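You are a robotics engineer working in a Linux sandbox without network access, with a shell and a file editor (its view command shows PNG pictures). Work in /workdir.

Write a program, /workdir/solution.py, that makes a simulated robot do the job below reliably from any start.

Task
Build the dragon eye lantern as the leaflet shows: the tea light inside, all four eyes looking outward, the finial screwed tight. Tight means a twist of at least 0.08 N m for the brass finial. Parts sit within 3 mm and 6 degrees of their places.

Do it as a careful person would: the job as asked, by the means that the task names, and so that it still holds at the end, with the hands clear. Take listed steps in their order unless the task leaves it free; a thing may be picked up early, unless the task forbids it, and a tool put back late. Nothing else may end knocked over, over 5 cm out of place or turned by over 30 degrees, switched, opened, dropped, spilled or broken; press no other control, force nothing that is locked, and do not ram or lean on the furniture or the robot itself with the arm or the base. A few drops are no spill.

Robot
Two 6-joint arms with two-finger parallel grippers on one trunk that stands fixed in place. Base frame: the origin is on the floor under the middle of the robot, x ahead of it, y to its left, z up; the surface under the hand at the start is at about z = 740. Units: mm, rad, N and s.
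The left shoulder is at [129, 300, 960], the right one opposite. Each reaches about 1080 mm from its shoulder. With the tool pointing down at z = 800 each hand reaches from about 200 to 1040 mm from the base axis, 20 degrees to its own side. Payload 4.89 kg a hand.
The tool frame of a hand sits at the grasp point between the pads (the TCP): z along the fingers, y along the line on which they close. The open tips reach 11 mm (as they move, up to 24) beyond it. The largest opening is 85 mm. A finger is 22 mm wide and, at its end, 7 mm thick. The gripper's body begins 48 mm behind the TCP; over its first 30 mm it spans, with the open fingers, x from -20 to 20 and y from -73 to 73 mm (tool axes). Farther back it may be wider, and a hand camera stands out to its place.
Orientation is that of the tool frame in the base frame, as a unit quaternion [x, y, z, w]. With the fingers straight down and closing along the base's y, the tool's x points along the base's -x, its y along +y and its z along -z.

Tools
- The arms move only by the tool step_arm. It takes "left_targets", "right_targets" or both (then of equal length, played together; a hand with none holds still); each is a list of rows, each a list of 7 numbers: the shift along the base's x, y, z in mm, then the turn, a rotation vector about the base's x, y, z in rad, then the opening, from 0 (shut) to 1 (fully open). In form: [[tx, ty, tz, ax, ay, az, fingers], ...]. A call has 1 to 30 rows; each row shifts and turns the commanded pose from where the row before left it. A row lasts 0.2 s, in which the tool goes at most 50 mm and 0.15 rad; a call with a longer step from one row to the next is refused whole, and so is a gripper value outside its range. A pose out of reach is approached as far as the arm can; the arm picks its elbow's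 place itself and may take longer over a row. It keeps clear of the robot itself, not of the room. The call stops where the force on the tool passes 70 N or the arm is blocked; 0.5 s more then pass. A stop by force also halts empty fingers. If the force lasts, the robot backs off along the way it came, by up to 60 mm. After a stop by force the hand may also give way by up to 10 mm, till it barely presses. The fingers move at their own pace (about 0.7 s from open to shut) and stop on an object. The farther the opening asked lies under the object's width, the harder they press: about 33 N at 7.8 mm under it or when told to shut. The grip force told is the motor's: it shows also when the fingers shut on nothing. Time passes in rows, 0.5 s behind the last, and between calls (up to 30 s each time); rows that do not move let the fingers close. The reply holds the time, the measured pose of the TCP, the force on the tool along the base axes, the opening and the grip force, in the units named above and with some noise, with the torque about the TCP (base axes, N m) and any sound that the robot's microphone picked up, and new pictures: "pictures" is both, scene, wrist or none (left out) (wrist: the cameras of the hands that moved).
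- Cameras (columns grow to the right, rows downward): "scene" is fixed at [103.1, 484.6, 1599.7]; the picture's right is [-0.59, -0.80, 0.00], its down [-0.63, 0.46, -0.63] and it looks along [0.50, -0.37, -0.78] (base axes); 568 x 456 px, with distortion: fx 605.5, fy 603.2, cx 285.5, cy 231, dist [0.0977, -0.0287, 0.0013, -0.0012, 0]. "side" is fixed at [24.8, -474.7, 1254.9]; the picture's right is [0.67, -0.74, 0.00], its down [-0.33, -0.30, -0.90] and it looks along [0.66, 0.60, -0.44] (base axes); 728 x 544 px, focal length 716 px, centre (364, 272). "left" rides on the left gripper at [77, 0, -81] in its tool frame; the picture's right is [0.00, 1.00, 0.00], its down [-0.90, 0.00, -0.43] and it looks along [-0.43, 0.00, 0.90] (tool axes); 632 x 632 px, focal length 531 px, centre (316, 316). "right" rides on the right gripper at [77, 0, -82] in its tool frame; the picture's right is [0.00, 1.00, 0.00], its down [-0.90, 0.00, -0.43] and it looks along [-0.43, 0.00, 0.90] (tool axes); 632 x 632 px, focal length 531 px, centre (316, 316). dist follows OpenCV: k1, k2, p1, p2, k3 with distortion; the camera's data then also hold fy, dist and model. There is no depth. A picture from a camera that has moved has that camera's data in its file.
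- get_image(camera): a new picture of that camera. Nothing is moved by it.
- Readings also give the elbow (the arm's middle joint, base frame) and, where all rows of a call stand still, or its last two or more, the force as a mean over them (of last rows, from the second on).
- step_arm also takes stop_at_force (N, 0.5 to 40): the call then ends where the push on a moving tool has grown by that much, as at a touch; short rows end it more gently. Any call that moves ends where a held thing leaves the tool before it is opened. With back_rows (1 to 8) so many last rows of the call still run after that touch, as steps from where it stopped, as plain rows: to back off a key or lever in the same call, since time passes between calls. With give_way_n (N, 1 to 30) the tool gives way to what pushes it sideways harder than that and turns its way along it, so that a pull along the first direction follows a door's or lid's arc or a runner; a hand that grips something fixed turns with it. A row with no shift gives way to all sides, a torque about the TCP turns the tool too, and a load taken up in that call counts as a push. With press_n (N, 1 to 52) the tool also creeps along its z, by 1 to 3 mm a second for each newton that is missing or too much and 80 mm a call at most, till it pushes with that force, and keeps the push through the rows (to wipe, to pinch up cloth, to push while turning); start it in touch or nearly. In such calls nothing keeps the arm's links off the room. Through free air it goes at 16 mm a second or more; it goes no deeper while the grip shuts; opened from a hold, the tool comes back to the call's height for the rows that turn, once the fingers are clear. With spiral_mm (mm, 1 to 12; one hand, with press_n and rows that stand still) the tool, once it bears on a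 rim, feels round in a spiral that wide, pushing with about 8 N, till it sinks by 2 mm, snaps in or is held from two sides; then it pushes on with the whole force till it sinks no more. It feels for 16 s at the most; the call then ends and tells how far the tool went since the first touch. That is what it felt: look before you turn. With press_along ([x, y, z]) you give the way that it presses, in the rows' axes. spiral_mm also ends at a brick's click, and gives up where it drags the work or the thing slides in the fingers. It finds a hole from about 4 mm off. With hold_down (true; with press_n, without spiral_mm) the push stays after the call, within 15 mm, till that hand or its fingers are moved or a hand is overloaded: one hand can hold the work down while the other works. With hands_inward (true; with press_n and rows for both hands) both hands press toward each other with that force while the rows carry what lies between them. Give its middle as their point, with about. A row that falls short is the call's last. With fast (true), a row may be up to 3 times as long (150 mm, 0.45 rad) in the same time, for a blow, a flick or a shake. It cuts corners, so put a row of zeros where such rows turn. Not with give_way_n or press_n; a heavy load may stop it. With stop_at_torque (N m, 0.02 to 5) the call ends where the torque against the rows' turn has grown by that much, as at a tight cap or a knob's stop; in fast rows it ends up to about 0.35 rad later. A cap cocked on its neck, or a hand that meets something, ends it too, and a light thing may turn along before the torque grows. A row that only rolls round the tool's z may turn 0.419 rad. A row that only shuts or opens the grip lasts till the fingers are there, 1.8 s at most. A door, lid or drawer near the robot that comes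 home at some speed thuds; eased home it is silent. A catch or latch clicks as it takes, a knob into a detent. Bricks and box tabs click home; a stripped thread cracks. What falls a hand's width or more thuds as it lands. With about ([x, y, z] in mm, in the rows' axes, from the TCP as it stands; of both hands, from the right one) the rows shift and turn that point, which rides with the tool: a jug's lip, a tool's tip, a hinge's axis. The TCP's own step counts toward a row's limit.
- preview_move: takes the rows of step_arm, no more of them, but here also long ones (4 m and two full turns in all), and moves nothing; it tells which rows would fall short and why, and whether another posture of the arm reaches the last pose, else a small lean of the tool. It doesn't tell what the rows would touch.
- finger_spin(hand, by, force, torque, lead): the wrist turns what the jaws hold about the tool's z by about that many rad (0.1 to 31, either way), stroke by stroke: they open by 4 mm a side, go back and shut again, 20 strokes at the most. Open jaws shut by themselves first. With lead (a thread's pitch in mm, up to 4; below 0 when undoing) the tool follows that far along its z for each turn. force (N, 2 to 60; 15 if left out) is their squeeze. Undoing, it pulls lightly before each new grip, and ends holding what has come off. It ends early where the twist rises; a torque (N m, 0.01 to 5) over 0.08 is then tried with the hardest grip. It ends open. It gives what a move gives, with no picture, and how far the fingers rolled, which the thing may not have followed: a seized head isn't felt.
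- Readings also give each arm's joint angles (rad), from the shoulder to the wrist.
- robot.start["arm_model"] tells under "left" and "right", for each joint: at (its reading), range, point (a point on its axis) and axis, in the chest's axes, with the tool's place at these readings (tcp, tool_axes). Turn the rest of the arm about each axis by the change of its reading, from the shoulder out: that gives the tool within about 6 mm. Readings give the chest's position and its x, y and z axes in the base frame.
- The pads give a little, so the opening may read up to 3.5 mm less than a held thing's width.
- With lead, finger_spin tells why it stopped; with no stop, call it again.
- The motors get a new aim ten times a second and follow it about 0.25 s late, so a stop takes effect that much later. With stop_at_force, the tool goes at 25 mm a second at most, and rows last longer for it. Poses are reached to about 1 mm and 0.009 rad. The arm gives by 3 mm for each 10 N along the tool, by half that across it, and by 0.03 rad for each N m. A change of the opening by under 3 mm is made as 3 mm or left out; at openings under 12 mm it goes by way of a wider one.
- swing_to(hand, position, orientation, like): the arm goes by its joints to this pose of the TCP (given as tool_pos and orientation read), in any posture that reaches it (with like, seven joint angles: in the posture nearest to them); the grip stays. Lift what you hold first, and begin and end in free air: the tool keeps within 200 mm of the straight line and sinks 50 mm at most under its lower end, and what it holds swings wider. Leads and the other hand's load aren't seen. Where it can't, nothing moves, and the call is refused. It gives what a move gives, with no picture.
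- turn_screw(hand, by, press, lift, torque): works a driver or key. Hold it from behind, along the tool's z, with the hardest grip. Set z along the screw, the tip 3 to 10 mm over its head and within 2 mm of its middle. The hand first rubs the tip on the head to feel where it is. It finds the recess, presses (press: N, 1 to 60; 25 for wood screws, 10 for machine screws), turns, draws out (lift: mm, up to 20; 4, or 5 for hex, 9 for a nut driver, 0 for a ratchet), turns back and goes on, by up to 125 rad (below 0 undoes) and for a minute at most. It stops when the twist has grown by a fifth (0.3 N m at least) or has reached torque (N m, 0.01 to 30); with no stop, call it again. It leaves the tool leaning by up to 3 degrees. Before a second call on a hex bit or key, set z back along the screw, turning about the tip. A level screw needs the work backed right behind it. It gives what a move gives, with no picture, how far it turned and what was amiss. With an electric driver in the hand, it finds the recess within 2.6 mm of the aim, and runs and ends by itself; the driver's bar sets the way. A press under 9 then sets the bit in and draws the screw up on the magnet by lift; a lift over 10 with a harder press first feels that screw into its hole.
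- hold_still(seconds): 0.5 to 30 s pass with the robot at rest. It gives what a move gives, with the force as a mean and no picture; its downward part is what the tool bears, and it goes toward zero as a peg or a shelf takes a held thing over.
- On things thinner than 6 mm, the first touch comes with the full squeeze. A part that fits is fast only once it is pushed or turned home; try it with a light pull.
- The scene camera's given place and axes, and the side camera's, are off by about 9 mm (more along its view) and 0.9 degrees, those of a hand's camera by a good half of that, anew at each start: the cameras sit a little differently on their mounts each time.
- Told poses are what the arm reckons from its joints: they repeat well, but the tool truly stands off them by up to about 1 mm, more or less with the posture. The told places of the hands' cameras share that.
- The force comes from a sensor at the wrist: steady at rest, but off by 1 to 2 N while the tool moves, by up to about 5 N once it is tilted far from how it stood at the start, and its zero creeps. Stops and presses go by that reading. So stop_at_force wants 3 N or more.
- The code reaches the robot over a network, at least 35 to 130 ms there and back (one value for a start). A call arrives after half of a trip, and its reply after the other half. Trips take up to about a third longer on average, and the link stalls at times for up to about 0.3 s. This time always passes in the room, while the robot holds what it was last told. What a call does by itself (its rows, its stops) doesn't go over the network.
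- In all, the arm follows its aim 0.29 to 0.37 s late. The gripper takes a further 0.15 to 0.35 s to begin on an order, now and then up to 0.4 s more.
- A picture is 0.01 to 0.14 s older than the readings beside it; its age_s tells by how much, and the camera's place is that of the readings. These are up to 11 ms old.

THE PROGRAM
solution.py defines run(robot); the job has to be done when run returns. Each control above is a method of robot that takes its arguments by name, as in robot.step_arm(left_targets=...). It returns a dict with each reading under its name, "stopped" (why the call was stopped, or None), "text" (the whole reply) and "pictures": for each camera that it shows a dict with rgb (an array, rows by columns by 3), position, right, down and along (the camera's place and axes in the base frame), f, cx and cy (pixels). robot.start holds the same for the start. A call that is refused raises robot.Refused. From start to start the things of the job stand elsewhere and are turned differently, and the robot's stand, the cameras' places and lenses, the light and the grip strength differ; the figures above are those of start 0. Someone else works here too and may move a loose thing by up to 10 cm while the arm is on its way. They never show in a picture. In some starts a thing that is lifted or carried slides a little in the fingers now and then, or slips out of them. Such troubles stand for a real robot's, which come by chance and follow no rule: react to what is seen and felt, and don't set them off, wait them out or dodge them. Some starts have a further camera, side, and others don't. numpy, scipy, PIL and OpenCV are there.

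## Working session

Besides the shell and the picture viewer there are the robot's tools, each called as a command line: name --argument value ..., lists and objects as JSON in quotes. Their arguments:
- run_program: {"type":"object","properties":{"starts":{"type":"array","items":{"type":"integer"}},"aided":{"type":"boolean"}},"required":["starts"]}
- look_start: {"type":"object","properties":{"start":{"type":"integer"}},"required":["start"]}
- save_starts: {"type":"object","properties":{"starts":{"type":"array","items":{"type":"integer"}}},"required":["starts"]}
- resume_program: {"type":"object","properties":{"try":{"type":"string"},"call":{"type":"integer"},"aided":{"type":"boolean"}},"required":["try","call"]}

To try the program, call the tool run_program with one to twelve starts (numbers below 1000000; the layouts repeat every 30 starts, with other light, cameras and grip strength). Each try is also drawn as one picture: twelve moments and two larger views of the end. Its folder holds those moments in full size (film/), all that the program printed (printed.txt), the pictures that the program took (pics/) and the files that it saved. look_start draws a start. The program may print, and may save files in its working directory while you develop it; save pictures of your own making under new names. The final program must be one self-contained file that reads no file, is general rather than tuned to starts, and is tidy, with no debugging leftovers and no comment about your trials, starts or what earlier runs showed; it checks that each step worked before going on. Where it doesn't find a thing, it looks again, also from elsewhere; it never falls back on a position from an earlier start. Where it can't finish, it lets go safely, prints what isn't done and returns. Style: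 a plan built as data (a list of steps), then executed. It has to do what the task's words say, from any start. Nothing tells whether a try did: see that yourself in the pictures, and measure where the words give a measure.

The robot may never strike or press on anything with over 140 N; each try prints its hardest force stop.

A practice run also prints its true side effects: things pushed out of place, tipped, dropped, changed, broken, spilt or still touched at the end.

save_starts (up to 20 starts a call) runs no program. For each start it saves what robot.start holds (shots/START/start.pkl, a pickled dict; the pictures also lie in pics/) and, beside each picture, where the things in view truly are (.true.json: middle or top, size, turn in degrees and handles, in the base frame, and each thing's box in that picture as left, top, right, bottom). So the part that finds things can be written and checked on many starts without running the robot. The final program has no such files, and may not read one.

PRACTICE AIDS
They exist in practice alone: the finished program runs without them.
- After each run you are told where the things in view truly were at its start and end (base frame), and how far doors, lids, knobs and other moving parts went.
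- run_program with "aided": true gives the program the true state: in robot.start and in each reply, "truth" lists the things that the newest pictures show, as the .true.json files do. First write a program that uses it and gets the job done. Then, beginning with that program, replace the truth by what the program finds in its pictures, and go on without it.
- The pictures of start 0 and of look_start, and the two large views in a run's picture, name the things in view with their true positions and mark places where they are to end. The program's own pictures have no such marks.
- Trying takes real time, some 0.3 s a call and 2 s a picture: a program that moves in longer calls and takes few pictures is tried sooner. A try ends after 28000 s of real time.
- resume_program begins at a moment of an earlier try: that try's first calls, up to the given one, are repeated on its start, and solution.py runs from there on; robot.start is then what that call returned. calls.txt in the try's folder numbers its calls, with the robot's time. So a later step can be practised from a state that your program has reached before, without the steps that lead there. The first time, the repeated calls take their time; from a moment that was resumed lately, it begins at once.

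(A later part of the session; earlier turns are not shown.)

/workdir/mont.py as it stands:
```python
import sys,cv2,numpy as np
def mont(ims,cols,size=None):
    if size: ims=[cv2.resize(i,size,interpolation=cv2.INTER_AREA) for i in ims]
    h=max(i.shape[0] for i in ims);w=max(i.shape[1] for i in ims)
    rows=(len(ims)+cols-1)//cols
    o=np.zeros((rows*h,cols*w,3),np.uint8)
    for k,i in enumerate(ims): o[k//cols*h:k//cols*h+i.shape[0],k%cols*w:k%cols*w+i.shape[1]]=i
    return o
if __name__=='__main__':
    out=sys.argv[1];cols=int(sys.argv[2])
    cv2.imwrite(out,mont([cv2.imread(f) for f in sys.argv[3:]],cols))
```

```bash
cd /workdir && cat src/c_vision.py src/d_hand.py
```

```text
# ---------------------------------------------------------------- pictures

# Each colour is one or more boxes of brightness (log), saturation and hue, with the table top taken for mid grey.
COLOURS = [
    (BARE, (-0.5, 0.45), (0, 0.06), (-4, 4)),
    (BARE, (-0.8, -0.1), (0, 0.17), (-4, 4)),
    (DARK, (-9, -0.55), (0, 0.6), (-4, 4)),
    (DARK, (-9, -1.2), (0, 0.9), (0.3, 1.6)),
    (BROWN, (-9, -0.3), (0.25, 1.0), (0.52, 1.4)),
    (BROWN, (-9, -0.2), (0.12, 0.3), (0.85, 1.5)),
    (BROWN, (-9, -1.4), (0, 0.7), (-4, 4)),
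    (WOOD, (-1.1, 0.4), (0.24, 0.9), (0.3, 0.9)),
    (GREEN, (-9, 0.1), (0.25, 9), (-1.6, 0.12)),
    (GOLD, (-1.7, 0.5), (0.6, 1.3), (0.12, 0.5)),
    (WHITE, (0.2, 9), (0.025, 0.25), (0, 2)),
    (WHITE, (-0.55, 0.2), (0.05, 0.28), (0.2, 1.2)),
]


def camera_pose(picture):
    pose = np.eye(4)
    pose[:3, :3] = Rotation.from_matrix(np.stack([picture[k] for k in ("right", "down", "along")], 1)).as_matrix()
    pose[:3, 3] = picture["position"]
    return pose


class View:
    """A picture of a hand's camera, with the place it was taken from."""

    def __init__(self, hand, picture):
        self.hand = hand
        self.image = np.asarray(picture["rgb"], np.float32)
        self.size = np.array(self.image.shape[1::-1])
        self.focal = picture["f"]
        self.centre = np.array([picture["cx"], picture["cy"]]) - 0.5
        self.told = camera_pose(picture)
        self.tool = self.told @ inverse(hand.mount)
        self.fingers = hand_shape(round(hand.opening), fingers_only=True)

    @property
    def pose(self):
        return self.told @ self.hand.mount_error

    def project(self, points, pose=None):
        local = apply(inverse(self.pose if pose is None else pose), points)
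        return local[..., :2] / np.maximum(local[..., 2:], 1.0) * self.focal + self.centre

    def shows(self, points, things):
        """Which points lie in the picture, hidden neither by the fingers nor by the things."""
        pixels, eye = self.project(points), self.pose[:3, 3]
        seen = ((pixels > 4) & (pixels < self.size - 5)).all(1)
        for shape, pose, margin in [(self.fingers, self.tool, 1.0)] + things:
            local = inverse(pose)
            seen[seen] = ~shape.hides(apply(local, points[seen]), apply(local, eye), margin)
        return seen

    def table_grey(self):
        """The commonest tint where the table top should be."""
        points = grid(range(360, 800, 8), range(-600, 620, 8), (TABLE,))
        pixels = self.project(points[self.shows(points, [])]).astype(int)
        rgb = cv2.blur(self.image, (3, 3))[pixels[:, 1], pixels[:, 0]]
        rgb = rgb[(np.ptp(rgb, axis=1) < 0.3 * rgb.mean(1)) & (rgb.mean(1) > 50)]
        for _ in range(3):
            miss = np.linalg.norm(unit(rgb) - np.median(unit(rgb), 0), axis=1)
            rgb = rgb[miss <= np.percentile(miss, 70)]
        return rgb.mean(0)

    def colours(self):
        """For each colour, the pixels that have it."""
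        rgb = cv2.GaussianBlur(self.image, (0, 0), 0.8) / self.hand.grey
        level = rgb.mean(2) + 0.08
        red, yellow = (rgb[..., 0] - rgb[..., 1]) / level, (rgb[..., 1] - rgb[..., 2]) / level
        traits = np.dstack([np.log(level), np.hypot(red, yellow), np.arctan2(red, yellow)]).astype(np.float32)
        maps = np.zeros((WHITE + 1, *level.shape), bool)
        for colour, *box in COLOURS:
            maps[colour] |= cv2.inRange(traits, *np.transpose(box)) > 0
        return maps

    def open_pixels(self, things):
        """The pixels that show neither the fingers nor one of the things."""
        mask = np.zeros(self.image.shape[:2], np.uint8)
        for shape, pose in [(self.fingers, self.tool)] + [(t.shape, t.pose) for t in things]:
            for _, points in shape.solids:
                pixels = self.project(apply(pose, points)).clip(-3e4, 3e4).round().astype(np.int32)
                cv2.fillConvexPoly(mask, cv2.convexHull(pixels), 1)
        return cv2.dilate(mask, np.ones((7, 7), np.uint8)) == 0

    def votes(self, shape, others):
        """How each pixel speaks for (1) or against (-1) a swatch of each colour; the shape's colours must end where it ends."""
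        votes = 2 * self.colours.astype(np.int8) - 1
        votes[BARE] = np.where(self.colours[np.setdiff1d(shape.colours, [BARE])].any(0), -1, 0)
        return np.pad(votes * self.open_pixels(others), ((0, 0), (1, 1), (1, 1)))

    def poll(self, votes, shape, pose, offsets, count=240):
        """How well the colours fit the shape at each offset from a pose: 1 at best, 0 where it is out of sight."""
        points, colours, weights = shape.swatches(apply(inverse(pose), self.pose[:3, 3]), count)
        pixels = np.clip(self.project(apply(pose, points) + offsets[:, None]) + 1.5, 0, self.size + 1).astype(int)
        return votes[colours, pixels[..., 1], pixels[..., 0]] @ weights

    def colour_matches(self, shape, pose, others):
        """For each visible swatch on the shape, whether the picture has its colour."""
        points, colours, _ = shape.swatches(apply(inverse(pose), self.pose[:3, 3]), 240)
        points = apply(pose, points)
        seen = (colours != BARE) & self.shows(points, [(t.shape, t.pose, 0.4) for t in others])
        x, y = self.project(points[seen]).round().astype(int).T
        return self.colours[colours[seen], y, x]

    def edge_samples(self, shape, pose, others):
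        """Points along the visible edges (in the shape's frame), their pixels and the edges' normals there."""
        edges = shape.edges_from(apply(inverse(pose), self.pose[:3, 3]))
        ends = self.project(apply(pose, edges))
        counts = np.minimum(np.linalg.norm(ends[:, 1] - ends[:, 0], axis=1) / 4 + 0.6, 120).astype(int)
        which = np.repeat(np.arange(len(edges)), counts)
        share = (np.arange(len(which)) - np.repeat(np.cumsum(counts) - counts, counts) + 0.5) / counts[which]
        points = edges[which, 0] + share[:, None] * (edges[which, 1] - edges[which, 0])
        seen = self.shows(apply(pose, points), [(shape, pose, -0.12)] + [(t.shape, t.pose, 0.4) for t in others])
        along = unit(ends[which, 1] - ends[which, 0])[seen]
        return points[seen], self.project(apply(pose, points[seen])), along @ [[0, 1], [-1, 0]]

    def find_edges(self, pixels, normals, reach):
        """The offset of the likeliest edge along each normal, and its contrast."""
        across = np.arange(-reach - 1.5, reach + 1.6, 0.5)
        along = np.linspace(-2.4, 2.4, 5)[:, None] * (normals @ [[0, 1], [-1, 0]])[:, None, None]
        grid = (pixels[:, None] + across[:, None] * normals[:, None])[:, :, None] + along
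        grid = grid.reshape(len(pixels), -1, 2).astype(np.float32)
        profile = cv2.remap(self.image, grid, None, cv2.INTER_LINEAR, borderMode=cv2.BORDER_REPLICATE)
        profile = profile.reshape(len(pixels), len(across), 5, 3).mean(2)
        step = np.linalg.norm(profile[:, 3:] - profile[:, :-3], axis=2)
        at = ((across[3:] + across[:-3]) / 2)[1:-1]
        before, middle, after = step[:, :-2], step[:, 1:-1], step[:, 2:]
        merit = np.where((middle >= before) & (middle > after), np.sqrt(middle) * np.exp(-(at / reach) ** 2), 0)
        best = np.arange(len(pixels)), merit.argmax(1)
        bend = np.minimum(before[best] - 2 * middle[best] + after[best], -1e-6)
        offset = at[best[1]] + 0.5 * np.clip(0.5 * (before[best] - after[best]) / bend, -0.5, 0.5)
        return offset, np.where(merit[best] > 0, middle[best], 0)


def search(views, shape, rests, places, others, tumbled=False):
    """Scores and poses, best first, at which the views' colours suit a shape that rests in one of these ways near a place.

    A tumbled thing may also lean or lie on something.
    """
    votes = [view.votes(shape, others) for view in views]

    def settle(pose, offsets, count):
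        score = np.zeros(len(offsets))
        for view, vote in zip(views, votes):
            local = apply(inverse(view.pose), apply(pose, shape.middle))
            if np.abs(local[:2]).max() < local[2] * view.size[0] / 2 / view.focal + shape.radius + offsets.max():
                score += view.poll(vote, shape, pose, offsets, count)
        return score.max(), shift(*offsets[score.argmax()]) @ pose

    def best(found, count):
        return sorted(found, key=lambda scored: -scored[0])[:count]

    steps, few = np.linspace(-46, 46, 15), (0, -1, 1, -2, 2)
    found = best([settle(shift(*place) @ rest, grid(steps, steps, (0,)), 80) for place in places for rest in rests], 10)
    near = grid(few, few, few if tumbled else (0,)) * (2 + shape.radius / 30)
    turns = np.array([0 * Z, Z, -Z] + [X, -X, Y, -Y] * tumbled) * 0.12
    for size in (1, 1, 0.5, 0.5, 0.25, 0.12):
        found = [best([settle(turned_at(pose, shape.middle, frame(turn=size * turn)), size * near, 240) for turn in turns], 1)[0]
                 for _, pose in found]
    return best(found, 10)


@dataclass
class Fit:
    """A fitted pose, with the shares of its visible edges and colours that the pictures bear out."""
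    pose: np.ndarray
    samples: int = 0
    edges: float = 0.0
    colours: float = 0.0

    @property
    def seen(self):
        return self.samples >= 25

    @property
    def good(self):
        return self.seen and self.edges > 0.42 and self.colours > 0.5

    @property
    def merit(self):
        return self.seen * (self.edges + self.colours / 2)


def fit_edges(views, shape, pose, slack, others=(), reaches=(9, 6, 4, 3, 2, 1.5), pivot=None, calibrate=False):
    """Moves a shape till its edges lie on those in the pictures.

    slack holds how far it may be off (three shifts, three turns) in the axes of the pose pivot. With
    calibrate, the place of the camera on its hand is corrected as well.
    """
    pivot = pose if pivot is None else pivot
    hand, start_error = views[0].hand, views[0].hand.mount_error
    slack = np.r_[slack, [4, 4, 8, 0.01, 0.01, 0.01] if calibrate else np.zeros(6)]
    free = np.flatnonzero(slack)
    within = inverse(pivot) @ pose

    def unpack(state):
        change = np.zeros(12)
        change[free] = state * slack[free]
        return pivot @ frame(change[:3], change[3:6]) @ within, start_error @ frame(change[6:9], change[9:])

    def misses(state, found):
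        placed, error = unpack(state)
        return np.concatenate([
            (view.project(apply(placed, points), view.told @ error if calibrate else None) * normals).sum(1) - line
            for view, points, normals, line, _ in found])

    state = np.zeros(len(free))
    for reach in reaches:
        found = []
        for view in views:
            points, pixels, normals = view.edge_samples(shape, unpack(state)[0], others)
            if len(points):
                offset, contrast = view.find_edges(pixels, normals, reach)
                found.append((view, points, normals, (pixels * normals).sum(1) + offset, contrast))
        if not found:
            hand.mount_error = start_error
            return Fit(pose)
        contrast = np.concatenate([f[4] for f in found])
        miss = misses(state, found)
        slope = np.stack([(misses(state + 1e-3 * d, found) - miss) * 1e3 for d in np.eye(len(free))], 1)
        change = np.zeros(len(free))
        for _ in range(8):
            weight = np.minimum(contrast / 25, 1) / (1 + ((miss + slope @ change) / (0.3 * reach)) ** 2) ** 2 / 4
            change = -np.linalg.solve(slope.T @ (slope * weight[:, None]) + np.eye(len(free)),
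                                      slope.T @ (weight * miss) + state)
        state = state + change
        hand.mount_error = unpack(state)[1]
    pose = unpack(state)[0]
    edges = np.mean((np.abs(misses(state, found)) < 0.8) * np.clip(contrast / 12, 0, 1))
    colours = np.concatenate([view.colour_matches(shape, pose, others) for view in views])
    return Fit(pose, len(contrast), edges, colours.sum() / max(len(colours), 1))


def best_fit(views, shape, starts, slack, others, **options):
    return max((fit_edges(views, shape, pose, slack, others, **options) for pose in starts), key=lambda fit: fit.merit)


# ---------------------------------------------------------------- hands

STILL = np.zeros(6)


def pointing_down(position, yaw, lean=0.0):
    """The tool's pose with its camera behind it, seen in the direction yaw."""
    return shift(*position) @ spin(yaw) @ DOWN @ pitch(lean)


class Hand:
    """One arm with its gripper and its camera."""

    WRIST_TO_TCP, WRIST_LINK, WRIST_OFFSET, FOREARM_OFFSET, SPAN, ROLL = 242.0, 100.0, 134.0, 127.0, 805.0, 2.85

    def __init__(self, robot, side):
        self.robot, self.side, self.sign = robot, side, 1 if side == "left" else -1
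        self.read(robot.start)
        self.grip = FULL_OPENING
        self.aim, self.settled = self.pose.copy(), 1
        model, chest = robot.start["arm_model"][side], np.transpose(robot.start["chest axes"])
        self.shoulder = robot.start["chest position"] + chest @ model["point"][0]
        tool = frame(self.pose[:3, 3], Rotation.from_matrix(chest @ np.transpose(model["tool_axes"])).as_rotvec())
        self.mount = inverse(tool) @ camera_pose(robot.start["pictures"][side])
        self.mount_error = np.eye(4)
        self.grey = View(self, robot.start["pictures"][side]).table_grey()

    def read(self, reply):
        self.reply = reply
        self.pose = frame(reply[self.side + "_tool_pos"], Rotation.from_quat(reply[self.side + "_orientation"]).as_rotvec())
        self.force = np.array(reply[self.side + "_wrist_force"])
        self.moment = np.array(reply[self.side + "_moment"])
        self.opening = reply[self.side + "_opening"]
        return reply

    def wrist(self, position, direction):
        """The tool's pose with the last joint at zero, the middles of the wrist's joints, and the arm plane's normal."""
        centre = position - self.WRIST_TO_TCP * direction
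        x, y, _ = centre - self.shoulder
        heading = np.arctan2(y, x) + self.sign * np.arcsin(min(self.WRIST_OFFSET / np.hypot(x, y), 1))
        across = np.array([-np.sin(heading), np.cos(heading), 0])
        link = unit(np.cross(direction, across))
        knuckle = centre - self.WRIST_LINK * link
        pose = shift(*position)
        pose[:3, :3] = np.stack([-link, np.cross(link, direction), direction], 1)
        return pose, np.array([centre, knuckle, knuckle + self.sign * self.FOREARM_OFFSET * across]), across

    def roll(self, tool):
        return yaw_of(inverse(self.wrist(tool[:3, 3], tool[:3, 2])[0]) @ tool)

    def reaches(self, tool):
        _, joints, across = self.wrist(tool[:3, 3], tool[:3, 2])
        arm = joints[1] - self.shoulder + self.sign * self.WRIST_OFFSET * across
        return (np.linalg.norm(arm) < self.SPAN and np.cross(arm, across)[2] > 120 and joints[:, 0].min() > 170
                and abs(across @ tool[:3, 2]) < 0.9 and abs(self.roll(tool)) < self.ROLL)

    def path(self, start, end, pace):
        """Poses a row apart on a straight line, along which the last joint turns evenly and so stays in its range."""
        rolls = self.roll(start), self.roll(end)
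        count = int(np.linalg.norm(end[:3, 3] - start[:3, 3]) / pace) + 1
        while True:
            poses = [self.wrist((1 - s) * start[:3, 3] + s * end[:3, 3], unit((1 - s) * start[:3, 2] + s * end[:3, 2]))[0]
                     @ spin((1 - s) * rolls[0] + s * rolls[1]) for s in np.linspace(0, 1, count + 1)]
            turn = max(np.linalg.norm(step_between(a, b)[3:]) for a, b in zip(poses, poses[1:]))
            if turn < 0.145:
                return poses
            count = int(count * turn / 0.14) + 1

    def play(self, steps, **options):
        """Plays rows of shifts and turns; tells why they were stopped, if so."""
        for first in range(0, len(steps), 30):
            rows = [[*map(float, step), self.grip / FULL_OPENING] for step in steps[first:first + 30]]
            stopped = self.read(self.robot.step_arm(**{self.side + "_targets": rows}, **options))["stopped"]
            if stopped:
                self.aim, self.settled = self.pose.copy(), 0
                return stopped
        self.aim = functools.reduce(nudged, steps, self.aim)
        return None

    def steps_through(self, legs):
        """The rows for a way given as poses, each with the pace at which to go there."""
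        starts = [self.aim] + [end for end, _ in legs]
        paths = [self.path(start, end, pace) for start, (end, pace) in zip(starts, legs)]
        return [step_between(a, b) for poses in paths for a, b in zip(poses, poses[1:])]

    def move(self, *targets, pace=40.0):
        """Moves through free air. The commanded pose is not told, so it is averaged from where the tool settles."""
        stopped = self.play(self.steps_through([(target, pace) for target in targets]) + [STILL])
        if not stopped:
            self.settled += 1
            self.aim = nudged(self.aim, step_between(self.aim, self.pose) / min(self.settled, 5))
        return stopped

    def feel(self, legs, force):
        """Moves till the tool meets something."""
        return self.play(self.steps_through(legs), stop_at_force=force)

    def set_grip(self, width):
        self.grip = float(np.clip(width, 0, FULL_OPENING))
        self.play([STILL, STILL])

    def look(self):
        return View(self, self.robot.get_image(camera=self.side)["pictures"][self.side])

    def aimed_at(self, point, yaw, distance, lean=0.0):
        """The tool's pose that puts a point in the middle of the picture."""
        pose = pointing_down((0, 0, 0), yaw, lean)
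        return shift(*(point - apply(pose @ self.mount, (0, 0, distance)))) @ pose
```

```bash
cd /workdir && cat src/e_bench.py src/f_job.py
```

```text
# ---------------------------------------------------------------- what is known about the table

CELLS = grid(range(350, 950, 10), range(-400, 640, 10), (TABLE,))
PLACES = grid(range(380, 1100, 98), range(-380, 640, 98), (0,))
WALL = 665.0
LEVEL = (3, 3, 0.4, 0, 0, 0.04)
SEATED = (1.2, 1.2, 0.8, 0.03, 0.03, 0.02)
LOOSE = (3, 3, 2, 0.05, 0.05, 0.05)


class Bench:
    """The things on the table, and which cells of its top were seen to be bare (-1) or under something unknown (1)."""

    def __init__(self):
        self.things = []
        self.clutter = np.zeros(len(CELLS), int)

    def add(self, kind):
        """A thing that is still to be found, with the parts that it carries."""
        thing = Thing(kind, shift(600, 150, TABLE))
        self.things += [thing] + [Thing(kind.carries, thing.pose @ slot, thing, slot) for slot in kind.slots]
        thing.lost = True
        return thing

    def riders(self, host):
        return [thing for thing in self.things if thing.host is host]

    def others(self, *apart):
        return [thing for thing in self.things if thing not in apart and not thing.lost and not (thing.host and thing.host.lost)]

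    def whole(self, thing):
        """The shape of a thing together with what sits in it."""
        return joined([(t.shape, inverse(thing.pose) @ t.pose) for t in [thing] + self.riders(thing)])

    def move(self, thing, pose):
        change = pose @ inverse(thing.pose)
        for moved in [thing] + self.riders(thing):
            moved.pose = change @ moved.pose

    def fit(self, thing, views):
        """Fits a thing to the views from where it is believed to be, and corrects that if it suits."""
        starts, slack = [thing.pose], LEVEL if lean_of(thing.pose) < 1e-3 else LOOSE
        if thing.host:
            leans = (0, 0.055, -0.055) if thing.host.kind is PANE_HOLDER else (0,)
            starts, slack = [thing.host.pose @ thing.seat @ tilt(lean) for lean in leans], SEATED
        fit = best_fit(views, thing.shape, starts, slack, self.others(thing))
        if fit.good:
            self.move(thing, fit.pose)
        return fit

    def candidates(self, thing, views, places, tumbled=False):
        """Scores and poses at which the thing may be, by its colours."""
        rests = thing.kind.rests(thing.kind.tilts if tumbled else (0,))
        return search(views, self.whole(thing), rests, places, self.others(thing), tumbled)

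    def spot(self, thing, views, places):
        """Searches the views for a lost thing that stands upright."""
        shape, others = self.whole(thing), self.others(thing)
        starts = [pose for score, pose in self.candidates(thing, views, places)[:4] if score > 0.3]
        if starts:
            reaches = (20, 14, 9, 6, 4, 3, 2, 1.5) if thing.kind is LEAFLET else (9, 6, 4, 3, 2, 1.5)
            fit = best_fit(views, shape, starts, np.multiply(LEVEL, (3, 3, 1, 1, 1, 2)), others, reaches=reaches)
            if fit.good:
                self.move(thing, fit.pose)
                thing.lost = False
                for each in [thing] + self.riders(thing):
                    self.fit(each, views)
        return not thing.lost

    def note_clutter(self, views):
        for view in views:
            seen = np.flatnonzero(view.shows(CELLS, []))
            x, y = view.project(CELLS[seen]).astype(int).T
            bare = cv2.morphologyEx(view.colours[BARE].astype(np.uint8), cv2.MORPH_CLOSE, np.ones((9, 9), np.uint8))[y, x]
            self.clutter[seen] = np.where(view.open_pixels(self.others())[y, x], np.where(bare, -1, 1),
                                          np.minimum(self.clutter[seen], 0))

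    def free_spots(self, part):
        """A few places on the bare table with the most room for a part, far from each other."""
        taken = np.concatenate([CELLS[self.clutter != -1]] + [apply(t.pose, t.shape.wire[::4]) for t in self.others(part)])
        cells = CELLS[(CELLS[:, 0] > 370 + part.shape.radius) & (CELLS[:, 0] < 800) & (np.abs(CELLS[:, 1] - 200) < 380)]
        room = KDTree(taken[:, :2]).query(cells[:, :2])[0] - np.linalg.norm(part.shape.points[:, :2], axis=1).max()
        spots = []
        while len(spots) < 4 and room.max() > 10:
            spots.append(cells[np.argmax(np.minimum(room, 90) - np.linalg.norm(cells - (550, 250, TABLE), axis=1) / 20)] * (1, 1, 0))
            room[np.linalg.norm((cells - spots[-1])[:, :2], axis=1) < 90] = 0
        return spots

    def room(self, hand, tool, opening, part, held=None):
        """The least distance of the hand, its wrist and a part held in it from everything else."""
        joints, shape = hand.wrist(tool[:3, 3], tool[:3, 2])[1], hand_shape(round(opening))
        room = min(25, joints[:, 2].min() - TABLE - 65, WALL - joints[:, 1].max() - 65, WALL - apply(tool, shape.points)[:, 1].max())
        for thing in self.others(part):
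            room = min(gap(shape, tool, thing.shape, thing.pose, room), thing.shape.distance(apply(inverse(thing.pose), joints), 90) - 65)
            if held is not None:
                room = gap(part.shape, tool @ held, thing.shape, thing.pose, room)
            if room < 0:
                break
        return room

    def strain(self, hand, tool, opening, part):
        """How awkward a pose of the hand is; infinite where it is out of reach or too tight."""
        if tool[2, 2] > -0.5 or abs(tool[2, 1]) > 0.75 or not (hand.reaches(tool) and hand.reaches(shift(z=130) @ tool)):
            return np.inf
        room = self.room(hand, tool, opening, part)
        if room < 1:
            return np.inf
        unknown = np.concatenate([CELLS[self.clutter == 1] + height * Z for height in (8, 30, 55)])
        unknown = max(hand_shape(round(opening)).distance(apply(inverse(tool), unknown), 25), 0)
        return 12 / (room + 1) + 6 / (unknown + 1) + 0.3 * abs(hand.roll(tool)) + 5 * abs(tool[2, 1])


# ---------------------------------------------------------------- the job


class Trouble(Exception):
    """Something did not go as planned."""


@dataclass
class Step:
    """Fits one part. It meets the lantern at mouth above its seat, where the guides, if any, take it in.

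    peek is how far the hand stands aside to see past the part.
    """
    part: Kind
    seats: list
    mouth: float
    force: float
    guide: Kind = None
    peek: float = 0.0
    screwed: bool = False


EAVES = FLOOR + POST_LENGTH
PLAN = [
    Step(LIGHT, [shift(z=FLOOR)], mouth=SILL - FLOOR, force=5),
    *4 * [Step(POST, [turn @ shift(PITCH, PITCH, FLOOR) for turn in SQUARE], mouth=SILL - FLOOR, force=10)],
    *4 * [Step(PANE, [turn @ shift(0, -PITCH, SILL) for turn in SQUARE], mouth=EAVES - SILL, force=7, guide=POST)],
    Step(ROOF, [shift(z=EAVES - SKIRT)], mouth=SKIRT, force=7, guide=POST, peek=34),
    Step(FINIAL, [shift(z=EAVES - SKIRT + NECK)], mouth=STUD - NECK, force=3, guide=ROOF, screwed=True),
]

OVERHEAD = TABLE + EAVES + 16
PARKED = pointing_down((350, -480, 1100), 0)
STATIONS = [pointing_down((x, y, 1080), 0) for x, y in ((450, 400), (680, 400), (680, 130), (640, -110), (450, -130), (450, 130))]
VANTAGES = [(0, 0), (1.2, 0.44), (-1.2, 0.44), (1.2, 0), (-1.2, 0), (0, 0.44), (-0.6, -0.2), (0.6, -0.2), (0, -0.4), (-1.0, -0.4)]
DITHERS = [(0, 0), (0, 0), (0.8, 0.8), (-0.8, -0.8), (0.8, -0.8), (-0.8, 0.8)]


def lowest(shape, pose):
    return apply(pose, shape.points)[:, 2].min()


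def off_table(tool, width):
    """A grip's pose, drawn back so far that the shut fingers clear the table."""
    sunk = TABLE + 0.8 - lowest(hand_shape(round(width), fingers_only=True), tool)
    return tool @ shift(z=-max(sunk, 0) / max(-tool[2, 2], 0.3))


def cheapest(options):
    return min(options, key=lambda option: option[0], default=(np.inf,))


class Builder:
    def __init__(self, robot):
        self.robot, self.hand, self.bench = robot, Hand(robot, "left"), Bench()
        self.leaflet, self.base = self.bench.add(LEAFLET), self.bench.add(BASE)
        for kind in PANE_HOLDER, POST_HOLDER, ROOF, LIGHT, FINIAL:
            self.bench.add(kind)
        self.load = self.held = self.width = None

    # ------------------------------------------------------------ moving

    def holding(self):
        return self.load is not None and abs(self.hand.opening - self.width + 1) < 3.5

    def check(self, stopped):
        if self.load and not self.holding():
            raise Trouble(f"the {self.load.kind.name} slipped out of the fingers")
        if stopped:
            raise Trouble(f"the arm stopped: {stopped}")

    def go(self, *targets, pace=40.0):
        self.check(self.hand.move(*targets, pace=pace))

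    def lower(self, target):
        """Goes down among the things, and stops at a touch."""
        self.go(at_height(target, self.hand.aim[2, 3]), pace=10)
        self.check(self.hand.feel([(target, 4)], 6))

    def overhead(self, tool, extra=0.0):
        """The pose, raised till hand and load clear the tallest loose thing."""
        bottom = lowest(hand_shape(0), tool)
        if self.load:
            bottom = min(bottom, lowest(self.load.shape, tool @ self.held))
        return shift(z=max(OVERHEAD + extra - bottom, 0)) @ tool

    def clear(self, tool):
        return self.bench.room(self.hand, tool, FULL_OPENING, self.load, self.held) > 8

    def travel(self, target):
        """Goes up, across and down; where a straight crossing is not clear, higher or nearer to the robot."""
        for extra, back in itertools.product((0, 30, 60, 110), (0, 130)):
            route = [self.overhead(pose, extra) for pose in (self.hand.aim, target)]
            if back:
                route[1:1] = [shift(x=-np.clip(pose[0, 3] - 480, 0, back)) @ pose for pose in route]
            if all(self.clear(pose) for a, b in zip(route, route[1:]) for pose in self.hand.path(a, b, 30)[1:-1]):
                return self.go(*route, target)
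        raise Trouble("there is no free way for the arm")

    # ------------------------------------------------------------ looking

    def look(self):
        view = self.hand.look()
        if self.load:
            self.load.pose = view.tool @ self.held
        return view

    def look_from(self, poses, count):
        """Views from the first of the poses that the hand can take."""
        views = []
        for pose in map(self.overhead, poses):
            if len(views) < count and self.hand.reaches(pose) and self.clear(pose):
                self.travel(pose)
                views.append(self.look())
        if not views:
            raise Trouble("the camera cannot be brought into place")
        return views

    def look_round(self, point, distance, count):
        return self.look_from([self.hand.aimed_at(point, yaw, distance + 60 * lean, lean) for yaw, lean in VANTAGES], count)

    def survey(self):
        return self.look_from([shift(x=-back) @ station for back in (0, 60) for station in STATIONS], len(STATIONS))

    def get_bearings(self):
        """Finds everything, and learns at the base how the camera sits on the hand."""
        views = self.survey()
        self.base.lost = True
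        for thing in self.leaflet, self.base:
            score, pose = self.bench.candidates(thing, views, PLACES)[0]
            thing.pose, thing.lost = pose, score < 0.6
        if self.base.lost:
            raise Trouble("the base is not in sight")
        close = self.look_round(apply(self.base.pose, (0, 0, 25)), 245, 5)
        self.base.pose = fit_edges(close, self.base.shape, self.base.pose, (8, 8, 0.4, 0, 0, 0.08), calibrate=True,
                                   reaches=(24, 20, 16, 12, 8, 6, 4, 3, 2, 1.5, 1.5)).pose
        if len(close) < 3 or fit_edges(close, self.base.shape, self.base.pose, LEVEL).edges < 0.72:
            self.hand.mount_error = np.eye(4)
            raise Trouble("the views of the base do not agree")
        self.leaflet.lost = True
        for thing in self.bench.things:
            if thing.lost:
                self.bench.spot(thing, views, PLACES)
        if self.leaflet.lost:
            self.bench.things.remove(self.leaflet)
        self.bench.note_clutter(views)

    def find(self, thing):
        """Looks for a lost thing, first about its last place and then all over the table."""
        def is_near(point):
            views = self.look_round(np.r_[point[:2], TABLE + 20], 350, 3)
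            places = grid((-98, 0, 98), (-98, 0, 98), (0,)) + point * (1, 1, 0)
            if self.bench.spot(thing, views, places):
                self.bench.note_clutter(views)
            return not thing.lost

        if is_near(thing.middle):
            return
        tried = []
        for score, pose in self.bench.candidates(thing, self.survey(), PLACES):
            point = apply(pose, thing.shape.middle)
            if score > 0.3 and all(np.linalg.norm(point - other) > 60 for other in tried):
                if is_near(point):
                    return
                tried.append(point)
        raise Trouble(f"the {thing.kind.name} is nowhere to be seen")

    def sight(self, view, *things):
        """Corrects the places of the things that a view shows; one that should show and does not is lost."""
        for thing in things:
            fit = self.bench.fit(thing, [view])
            if fit.seen and not fit.good:
                thing.lost = True
                raise Trouble(f"the {thing.kind.name} is not where it was")

    def sight_load(self, view):
        """Measures how the part sits in the fingers, where it may have slid or swung."""
        centre = shift(z=tip_reach(self.width) - 8)
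        starts = [shift(z=-slide) @ view.tool @ centre @ pitch(swing) @ inverse(centre) @ self.held
                  for slide in (0, 3.5, 7, 11, -3.5) for swing in (0, 0.07, -0.07)]
        fit = best_fit([view], self.load.shape, starts, (2, 0.5, 2, 0.006, 0.04, 0.006), self.bench.others(self.load),
                       pivot=view.tool @ centre)
        if not fit.good:
            raise Trouble(f"the {self.load.kind.name} does not sit right in the fingers")
        self.load.pose, self.held = fit.pose, inverse(view.tool) @ fit.pose

    # ------------------------------------------------------------ choosing

    def best_pick(self, part, pose, grip):
        """The cost, the like and the opening with which a part at this pose is best taken in this grip."""
        options = []
        for like, margin in itertools.product(part.kind.likes, (8, 4)):
            tool, opening = pose @ like @ grip.tool, min(grip.width + 2 * margin, FULL_OPENING)
            drawn_back = np.linalg.norm((off_table(tool, grip.width) - tool)[:3, 3])
            if drawn_back < 14:
                strain = self.bench.strain(self.hand, off_table(tool, grip.width), opening, part)
                options.append((strain + 12 / margin + drawn_back / 5, like, opening))
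        return cheapest(options)

    def best_put(self, part, held, width, goals):
        """The cost, the goal's index, the like and the height above the goal at which a held part is best let go."""
        options = []
        for (index, goal), like in itertools.product(enumerate(goals), part.kind.likes):
            for lift in (0, 3, 30, 38) if part.kind is PANE else (0, 3):
                tool = shift(z=lift) @ goal @ like @ inverse(held)
                if lowest(hand_shape(round(width)), tool) > TABLE + 0.3:
                    strain = self.bench.strain(self.hand, tool, width + 8, part)
                    if np.isfinite(strain):
                        options.append((strain + min(lift, 5), index, like, lift))
                        break
        return cheapest(options)

    def best_grip(self, part, pose, goals, fitting):
        """The cost and the grip with which a part is best brought from a pose to one of the goals."""
        best = np.inf, None
        for grip in sorted(part.kind.grips, key=lambda grip: grip.cost):
            if (grip.fits or not fitting) and grip.cost + 3 < best[0]:
                cost = grip.cost + self.best_pick(part, pose, grip)[0]
                if cost < best[0]:
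                    cost += self.best_put(part, inverse(grip.tool), grip.width, goals)[0]
                    best = cheapest([best, (cost, grip)])
        return best

    def free_seats(self, step):
        taken = [thing.seat for thing in self.bench.riders(self.base)]
        return [seat for seat in step.seats if not any(seat is other for other in taken)]

    # ------------------------------------------------------------ handling

    def pick(self, part, grip):
        _, like, opening = self.best_pick(part, part.pose, grip)

        def tool():
            return off_table(part.pose @ like @ grip.tool, grip.width)

        def above():
            top = apply(part.pose, part.shape.points)[:, 2].max()
            return shift(z=top + 10 - lowest(hand_shape(round(opening)), tool())) @ tool()

        watched = [part.host, part] if part.host else [part]
        self.hand.grip = opening
        self.travel(self.overhead(above()))
        self.sight(self.look(), *watched)
        if self.hand.aim[2, 3] > above()[2, 3] + 25:
            self.lower(above())
            self.sight(self.look(), *watched)
        self.lower(tool())
        self.go(tool())
        self.hand.set_grip(0)
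        self.load, self.width, self.held = part, grip.width, inverse(tool()) @ part.pose @ like
        part.host = part.seat = None
        self.check(None)
        self.go(shift(z=20) @ self.hand.aim, pace=5)

    def put(self, step, seats):
        """Lowers the load into a free seat of the base, and tells whether it went home."""
        part = self.load
        self.go(self.overhead(self.hand.aim))
        cost, *choice = self.best_put(part, self.held, self.width, [self.base.pose @ seat for seat in seats])
        if np.isinf(cost):
            raise Trouble(f"the {part.kind.name} cannot be fitted as it is held")
        index, like, lift = choice
        seat = seats[index]
        guides = [thing for thing in self.bench.riders(self.base)
                  if thing.kind is step.guide and np.linalg.norm((thing.seat - seat)[:2, 3]) < 65]
        lift = step.mouth if step.screwed else lift

        def tool(height, dither=(0, 0)):
            """The guides may lean, so that the way in lies beside the seat."""
            leans = [apply(g.pose - self.base.pose @ g.seat, g.shape.high * Z) * (1, 1, 0) for g in guides]
            aside = (np.mean(leans, 0) if leans else 0) + np.r_[dither, 0]
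            return shift(*aside * np.clip(height / step.mouth, 0.5, 1) + height * Z) @ self.base.pose @ seat @ like @ inverse(self.held)

        def take_aim():
            view = self.look()
            self.sight_load(view)
            self.sight(view, self.base, *guides)

        for attempt, dither in enumerate(DITHERS):
            self.travel(self.overhead(tool(step.mouth + 18)) @ shift(x=-step.peek))
            take_aim()
            self.lower(tool(step.mouth + 6))
            take_aim()
            self.go(tool(step.mouth + 3, dither), pace=3)
            way = [(max(step.mouth - 5, lift), 1.2), (min(max(step.mouth - 5, lift), lift + 4), 5), (lift - (lift < 1) * 5, 1.2)]
            if step.screwed:
                way = [(0, 1.0)]
            touched = self.hand.feel([(tool(height, dither), pace) for height, pace in way], step.force + attempt)
            self.check(None)
            if self.hand.pose[2, 3] - tool(lift)[2, 3] > 1.2:
                self.sight_load(self.look())
            if self.hand.pose[2, 3] - tool(lift)[2, 3] < 1.5 and (touched or lift):
                return seat, like
            self.go(shift(z=step.mouth + 10 + tool(0)[2, 3] - self.hand.aim[2, 3]) @ self.hand.aim, pace=8)
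        raise Trouble(f"the {part.kind.name} does not go in")

    def release(self):
        part, self.load, self.held = self.load, None, None
        self.hand.set_grip(self.width + 8)
        self.go(shift(z=30) @ self.hand.aim, pace=8)
        self.go(self.overhead(shift(z=10) @ self.hand.aim))
        return part

    def set_down(self, goals):
        """Sets the load on the table at one of these poses."""
        part = self.load
        cost, *choice = self.best_put(part, self.held, self.width, goals)
        if np.isinf(cost):
            raise Trouble(f"there is no place to set the {part.kind.name} down")
        index, like, _ = choice
        goal = goals[index] @ like
        self.travel(self.overhead(goal @ inverse(self.held)))
        self.lower(shift(z=15) @ goal @ inverse(self.held))
        self.hand.feel([(shift(z=-6) @ goal @ inverse(self.held), 1.5)], 4)
        self.check(None)
        part.pose = goal
        self.release()

    def stage(self, part, goals):
        """Moves a part that cannot be fitted from where it lies to a pose from which it can."""
        for rest, spot in itertools.product(part.kind.rests(part.kind.tilts), self.bench.free_spots(part)):
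            pose = shift(*spot) @ rest
            cost, grip = self.best_grip(part, part.pose, [pose], False)
            if np.isfinite(cost) and np.isfinite(self.best_grip(part, pose, goals, True)[0]):
                self.pick(part, grip)
                return self.set_down([pose])
        raise Trouble(f"the {part.kind.name} cannot be taken where it lies")

    def screw(self):
        raise NotImplementedError

    def advance(self, step):
        """Makes one move towards the end of a step."""
        for thing in self.bench.things:
            if thing.lost:
                self.find(thing)
        seats = self.free_seats(step)
        goals = [self.base.pose @ seat for seat in seats]
        loose = [thing for thing in self.bench.things if thing.kind is step.part and thing.host is not self.base]
        part = min(loose, key=lambda thing: (thing.host is not None, thing.middle[0]))
        cost, grip = self.best_grip(part, part.pose, goals, True)
        if np.isinf(cost):
            return self.stage(part, goals)
        self.pick(part, grip)
        seat, like = self.put(step, seats)
        if step.screwed:
            self.screw()
        self.release()
        part.pose, part.host, part.seat = self.base.pose @ seat, self.base, seat
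        self.sight(self.look(), self.base, part)

    def recover(self):
        """After trouble: a part that slipped is lost, and the hand goes up."""
        if self.load and not self.holding():
            self.load.pose, self.load.lost = self.hand.pose @ self.held, True
            self.load = self.held = None
            self.hand.set_grip(self.width + 8)
        self.hand.move(self.overhead(self.hand.aim), pace=10)
        if self.load:
            raise RuntimeError("still holding")

    def carry_out(self, action, done, tries):
        for _ in range(tries):
            try:
                action()
                if done():
                    return True
            except Trouble as trouble:
                print(f"Trouble: {trouble}.")
                self.recover()
        return False

    def build(self):
        Hand(self.robot, "right").move(PARKED)
        if not self.carry_out(self.get_bearings, lambda: True, 3):
            return print("Not done: nothing is built.")
        for number, step in enumerate(PLAN):
            if not self.carry_out(lambda: self.advance(step), lambda: len(self.bench.riders(self.base)) > number, 6):
                return print("Not done:", ", ".join(later.part.name for later in PLAN[number:]))
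        print("The lantern is built.")


def run(robot):
    Builder(robot).build()
```

```bash
cd /workdir && cat dev_hooks.py x_screw.py off.py tomont.py; ls runs
```

```text
# ---- development hooks
import pickle,time as _time,traceback
np.set_printoptions(precision=2,suppress=True,linewidth=200)
_n=[0];_calls=[0];_B=[None];_log=open('log.txt','w')
def log(*a): print(*a,file=_log,flush=True)
def pp(T): return f'{T[:3,3]} rot {np.degrees(turn_of(T))}'
def _state(b):
    th=b.bench.things
    return dict(things=[(t.kind.name,t.pose.copy(),th.index(t.host) if t.host else None,t.seat,t.lost) for t in th],load=th.index(b.load) if b.load else None,held=b.held,width=b.width,err=b.hand.mount_error,grey=b.hand.grey,mount=b.hand.mount,aim=b.hand.aim,grip=b.hand.grip,clutter=b.bench.clutter.copy(),calls=_calls[0])
class _Robot:
    def __init__(s,r): s._r=r;s.start=r.start;s.Refused=r.Refused
    def __getattr__(s,k):
        def f(**a):
            _calls[0]+=1;return getattr(s._r,k)(**a)
        return f
def _dev_look(self):
    rep=self.robot.get_image(camera=self.side);pic=rep['pictures'][self.side]
    v=View(self,pic);d=dict(pic);d['png']=cv2.imencode('.png',np.asarray(d.pop('rgb')))[1]
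    d.update(w=self.opening,side=self.side,mount=self.mount,err=self.mount_error,grey=self.grey,truth=rep.get('truth'),state=_state(_B[0]))
    v.n=_n[0];pickle.dump(d,open(f'v_{_n[0]:03d}_.pkl','wb'));_n[0]+=1
    log(f'  look {v.n} call {_calls[0]} t={self.reply.get("time")} at {pp(v.tool@DOWN)}')
    return v
Hand.look=_dev_look
def _wrap(cls,name,before=None,after=None):
    f=getattr(cls,name)
    def g(s,*a,**k):
        x=before(s,*a,**k) if before else None
        r=f(s,*a,**k)
        if after: after(s,r,x,*a,**k)
        return r
    setattr(cls,name,g)
def _fs(f): return f'n{f.samples} e{f.edges:.2f} c{f.colours:.2f}'+('' if f.good else ' BAD' if f.seen else ' unseen')
_last=[None];_bf=best_fit
def best_fit(*a,**k):
    _last[0]=_bf(*a,**k);return _last[0]
def _d(a,b):
    s=step_between(a,b);return f'{s[:3]} {np.degrees(s[3:])}'
def st(h,tag=''):
    r=h.reply
    log(f"  {tag} call {_calls[0]} t={r.get('time')} p={h.pose[:3,3]} F={h.force} M={h.moment} w={h.opening} gf={r.get(h.side+'_gripper_force')} stop={r['stopped']}",[l for l in r['text'].split('\n') if not l.startswith(('left','right','chest','time','stopped','stops'))])
_wrap(Bench,'fit',lambda s,t,v:t.host.pose@t.seat if t.host else t.pose.copy(),lambda s,r,x,t,v:log(f'    fit {t.kind.name} {_fs(r)} {_d(x,r.pose)}'))
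_wrap(Bench,'candidates',None,lambda s,r,x,t,*a,**k:log(f'    candidates {t.kind.name}',[f'{c:.2f} {p[:3,3].round()} {np.degrees(lean_of(p)):.0f}' for c,p in r[:4]]))
_wrap(Bench,'spot',None,lambda s,r,x,t,*a,**k:log(f'    spot {t.kind.name} {r} {_fs(_last[0]) if _last[0] else None} {pp(t.pose)}'))
_wrap(Builder,'sight_load',lambda s,v:v.tool@s.held,lambda s,r,x,v:log(f'    load {_fs(_last[0])} {_d(x,s.load.pose)} held {pp(s.held@DOWN)}'))
_wrap(Hand,'feel',lambda s,legs,f:legs[-1][0][2,3],lambda s,r,x,legs,f:st(s,f'feel {f}N to {x:.1f}') if r or legs[0][1]<4 else None)
_wrap(Hand,'set_grip',None,lambda s,r,x,w:st(s,f'grip {w}'))
_wrap(Hand,'move',None,lambda s,r,x,*t,**k:st(s,f'MOVE off {_d(t[-1],s.pose)}') if r or np.abs(step_between(t[-1],s.pose)[:3]).max()>2 else None)
_wrap(Builder,'pick',lambda s,p,g:log(f'PICK {p.kind.name} {pp(p.pose)} grip {pp(g.tool@DOWN)}'))
_wrap(Builder,'put',lambda s,*a:log('PUT'))
_wrap(Builder,'set_down',lambda s,*a:log('SET DOWN'))
_wrap(Builder,'find',lambda s,t:log('FIND',t.kind.name))
_wrap(Builder,'get_bearings',None,lambda s,r,x:log('mount',pp(s.hand.mount_error)))
def _mark(s,*a):
    log(f'== call {_calls[0]} t={s.hand.reply.get("time")} cpu={_time.process_time():.0f}');pickle.dump(_state(s),open(f's_{_calls[0]:04d}.pkl','wb'))
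_wrap(Builder,'advance',_mark)
_wrap(Builder,'recover',lambda s:log('TROUBLE',traceback.format_exc().strip().split('\n')[-1],_fs(_last[0]) if _last[0] else ''))
def restore(robot,path):
    S=pickle.load(open(path,'rb'));b=Builder.__new__(Builder);b.robot=_Robot(robot);_B[0]=b;_calls[0]=S['calls']
    h=b.hand=Hand.__new__(Hand);h.robot,h.side,h.sign=b.robot,'left',1;h.pose=S['aim'];h.reply={};h.shoulder=np.array([60.,420,960])
    h.mount,h.mount_error,h.grey,h.aim,h.grip,h.settled=S['mount'],S['err'],S['grey'],S['aim'],S['grip'],3
    b.bench=Bench();K={k.name:k for k in globals().values() if isinstance(k,Kind)}
    th=b.bench.things=[Thing(K[n],p,None,seat) for n,p,_,seat,_ in S['things']]
    for t,(n,p,host,seat,lost) in zip(th,S['things']):
        t.host=None if host is None else th[host];t.lost=lost
        for step in PLAN:
            for s in step.seats:
                if seat is not None and t.kind is step.part and np.allclose(s,seat): t.seat=s
    b.bench.clutter=S['clutter'];b.base=[t for t in th if t.kind is BASE][0];b.leaflet=th[0]
    b.load=None if S['load'] is None else th[S['load']];b.held,b.width=S['held'],S['width']
    h.play([STILL]);return b
def run(robot):
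    b=_B[0]=Builder(_Robot(robot))
    try: b.build()
    except Exception: print(traceback.format_exc()[-900:]);log(traceback.format_exc())
def _screw(s):
    _mark(s);raise RuntimeError('at screw')
Builder.screw=_screw
# dev-only: load the sources and saved views offline
import pickle,glob,sys,time
for f in sorted(glob.glob('/workdir/src/[a-z]_*.py')): exec(open(f).read())
from mont import mont
np.set_printoptions(precision=2,suppress=True,linewidth=200)
def pp(T): return f'{T[:3,3]} rot {np.degrees(turn_of(T))}'
class FakeHand: pass
def load(run,n,hand=None):
    f=glob.glob(f'/workdir/runs/{run:03d}_*/v_{n:03d}_*')[0] if isinstance(run,int) else glob.glob(f'{run}/v_{n:03d}_*')[0]
    d=pickle.load(open(f,'rb'))
    if 'png' in d: d['rgb']=cv2.imdecode(d['png'],1)
    h=hand
    if h is None: h=FakeHand();h.mount=d['mount'];h.mount_error=d['err']
    if not hasattr(h,'grey'):
        if 'grey' in d: h.grey=d['grey']
        else:
            h.opening=85;h.grey=View(h,pickle.load(open('/workdir/shots/%s/start.pkl'%f.split('start')[1].split('/')[0],'rb'))['pictures']['left']).table_grey()
    h.opening=d['w'];v=View(h,d);v.d=d;v.name=f.split('/')[-1];return v
def overlay(v,items,k=2,crop=None,others=()):
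    im=cv2.resize((255*(v.image[...,::-1]/255)**.7).astype(np.uint8),None,fx=k,fy=k,interpolation=cv2.INTER_CUBIC)
    for sh,T in items:
        pts,px,n=v.edge_samples(sh,T,others)
        if not len(pts): continue
        off,c=v.find_edges(px,n,1.5)
        for a,o,cc in zip(px,off,c): cv2.circle(im,tuple(np.round(((a+.5)*k-.5)*8).astype(int)),8,(0,255,0) if abs(o)<.8 and cc>6 else (0,0,255),-1,cv2.LINE_AA,3)
    cv2.putText(im,v.name,(5,15),0,0.5,(0,0,255),1)
    return im if crop is None else im[crop[1]*k:crop[3]*k,crop[0]*k:crop[2]*k]
NAMES={'lantern base':BASE,'electric tea light':LIGHT,'grooved post':POST,'eye pane':PANE,'lantern roof':ROOF,'brass finial':FINIAL,'post holder':POST_HOLDER,'pane holder':PANE_HOLDER,'leaflet':LEAFLET}
def true_pose(t):
    p=frame([*t['centre'][:2],t['foot_top_z'][0]],[0,0,np.radians(t['yaw'])])
    return p@shift(y=-93) if t['name']=='leaflet' else p
def survey(run,calibrated=True):
    h=FakeHand();v=load(run,11);h.mount=v.hand.mount;h.mount_error=v.hand.mount_error if calibrated else np.eye(4)
    vs=[load(run,n,h) for n in range(12)];T={}
    for v in vs:
        for t in v.d['truth']:
            if t['name'] in NAMES: T[t['name'],round(t['centre'][0]/5)]=Thing(NAMES[t['name']],true_pose(t))
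    return vs,list(T.values())
RUNS=sorted(glob.glob('/workdir/runs/009_*')+glob.glob('/workdir/runs/010_*'))
def classmap(v):
    pal=np.array([[128,128,128],[40,40,40],[20,60,120],[90,170,230],[0,200,0],[0,220,255],[255,255,255]]);c=v.colours
    n=c.sum(0);im=np.tensordot(c.astype(float),pal,(0,0))/np.maximum(n,1)[...,None];im[n==0]=(255,0,255);return im.astype(np.uint8)
import sys
exec(open('/workdir/off.py').read())
out,cols,run=sys.argv[1],int(sys.argv[2]),sys.argv[3]
ims=[]
for n in sys.argv[4:]:
    v=load(run,int(n));i=(255*(v.image[...,::-1]/255)**.75).astype(np.uint8).copy()
    cv2.putText(i,v.name,(5,15),0,0.5,(0,0,255),1);ims.append(i)
cv2.imwrite(out,mont(ims,cols,(474,474) if cols>3 else None))
003_start0
004_start0
005_start0
006_start0
007_start0
008_start1
008_start10
008_start11
008_start12
008_start2
008_start3
008_start4
008_start5
008_start6
008_start7
008_start8
008_start9
009_start1
010_start12
010_start13
010_start17
010_start2
010_start20
010_start23
010_start26
010_start29
010_start3
010_start5
010_start8
011_start1
012_start0
012_start1
012_start13
013_start1
013_start31
```

View /workdir/start0/pics/000_scene.png

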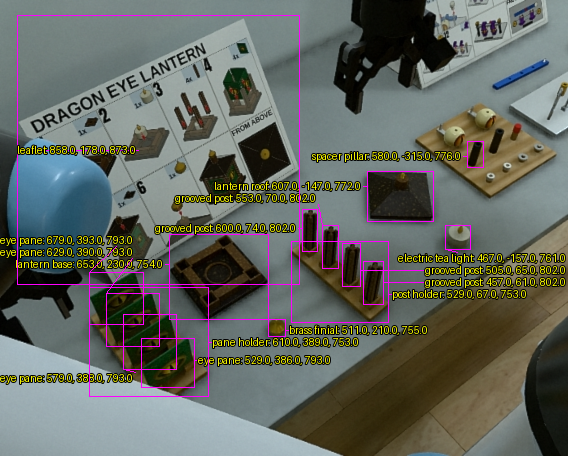

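```bash
cd /workdir && cat x_light.py; cat runs/013_start1/log.txt | tail -30; cat runs/013_start1/printed.txt | tail; ls runs/013_start1 v | head -80
```

```text
def run(robot):
    b=_B[0]=Builder(_Robot(robot));h=b.hand
    Hand(robot,'right').move(PARKED)
    t=[t for t in robot.start['truth'] if t['name']=='electric tea light'][0]
    c=np.array([*t['centre'][:2],TABLE]);part=[t for t in b.bench.things if t.kind is LIGHT][0];part.pose=shift(*c);part.lost=False
    yaw=0.0;tool=pointing_down(c+[0,0,29.3],yaw);h.grip=52
    h.move(shift(z=200)@tool,shift(z=110)@tool)
    for k in range(2):
        t=[t for t in robot.get_image(camera='left')['truth'] if t['name']=='electric tea light'][0];tool=pointing_down([*t['centre'][:2],TABLE+29.3],yaw);h.move(shift(z=110-65*k)@tool)
    h.feel([(tool,4)],6);h.move(tool)
    for w in (37,36,35,34,33,32,30,0):
        h.set_grip(w);a=(h.opening,h.reply['left_gripper_force']);r=h.read(robot.hold_still(seconds=1));a2=(h.opening,r['left_gripper_force'])
        h.move(shift(z=6)@tool,pace=3);rep=robot.get_image(camera='left')
        z=[t for t in rep['truth'] if t['name']=='electric tea light'][0]
        h.move(tool,pace=3);h.set_grip(46)
        print(w,a,a2,'z',z['foot_top_z'][0],z['size'][:2])
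  grip 37 call 6 t=16.1 p=[509.7 -61.4 768.8] F=[ 0.  -0.4  0.3] M=[0.05 0.01 0.01] w=37.1 gf=0.0 stop=None []
  grip 46 call 9 t=22.4 p=[508.8 -61.1 768.9] F=[0.2 0.1 0.2] M=[-0.03  0.02  0.  ] w=46.4 gf=0.0 stop=None []
  grip 36 call 10 t=23.9 p=[508.8 -61.1 768.9] F=[0.1 0.4 0.1] M=[-0.07  0.    0.01] w=37.1 gf=3.2 stop=None []
  grip 46 call 13 t=29.9 p=[508.9 -61.2 768.7] F=[ 0.1  0.1 -0.3] M=[-0.03  0.    0.01] w=46.1 gf=0.0 stop=None []
  grip 35 call 14 t=31.5 p=[508.9 -61.2 768.7] F=[ 0.4  0.1 -0.2] M=[-0.04  0.04  0.01] w=37.1 gf=6.2 stop=None []
  grip 46 call 17 t=37.5 p=[508.7 -61.1 768.7] F=[-0.2  0.1  0.3] M=[-0.02 -0.03  0.01] w=45.7 gf=0.1 stop=None []
  grip 34 call 18 t=39.0 p=[508.7 -61.1 768.7] F=[-0.1 -0.1  0.4] M=[0.02 0.   0.01] w=37.1 gf=10.3 stop=None []
  grip 46 call 21 t=44.9 p=[508.5 -61.1 769.1] F=[-0.1  0.4 -0.3] M=[-0.05  0.    0.01] w=46.4 gf=0.0 stop=None []
  grip 33 call 22 t=46.8 p=[508.5 -61.  769.1] F=[-0.1  0.2 -0.2] M=[-0.02 -0.01  0.  ] w=36.7 gf=14.7 stop=None []
  grip 46 call 25 t=52.8 p=[508.5 -61.  769.3] F=[0.1 0.3 0. ] M=[-0.05  0.02  0.01] w=46.1 gf=0.0 stop=None []
  grip 32 call 26 t=54.3 p=[508.5 -61.  769.3] F=[0.2 0.3 0.1] M=[-0.05  0.02  0.01] w=36.7 gf=18.1 stop=None []
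  grip 46 call 29 t=60.4 p=[508.9 -61.1 769.2] F=[ 0.  -0.1  0.3] M=[0.   0.01 0.01] w=46.1 gf=0.1 stop=None []
  grip 30 call 30 t=62.6 p=[508.8 -61.1 769.3] F=[-0.1  0.1  0.3] M=[-0.04  0.    0.01] w=36.7 gf=22.9 stop=None []
  grip 46 call 33 t=68.8 p=[508.6 -61.  769.4] F=[-0.3 -0.5  0.3] M=[ 0.06 -0.05  0.02] w=45.7 gf=0.1 stop=None []
  grip 0 call 34 t=71.0 p=[508.7 -61.1 770.1] F=[-0.2 -0.8  1.9] M=[ 0.1  -0.03  0.02] w=32.4 gf=38.7 stop=None []
  grip 46 call 37 t=77.0 p=[508.8 -60.8 769.3] F=[-0.4  0.2  0.4] M=[-0.03 -0.06  0.01] w=45.7 gf=0.0 stop=None []
37 (37.1, 0.0) (37.1, 0.1) z 740.0 [38.0, 38.0]
36 (37.1, 3.2) (37.1, 3.0) z 746.0 [38.0, 38.0]
35 (37.1, 6.2) (37.1, 5.9) z 746.0 [38.0, 38.0]
34 (37.1, 10.3) (37.1, 10.4) z 746.0 [38.0, 38.0]
33 (36.7, 14.7) (36.7, 14.6) z 746.0 [38.0, 38.0]
32 (36.7, 18.1) (36.7, 18.0) z 746.0 [38.0, 38.0]
30 (36.7, 22.9) (36.7, 22.5) z 746.0 [38.0, 38.0]
0 (32.4, 38.7) (32.0, 38.6) z 745.0 [38.0, 38.0]
runs/013_start1:
calls.txt
film
film.png
log.txt
pics
printed.txt
solution.py

v:
a.png
b.png
c.png
d.png
```

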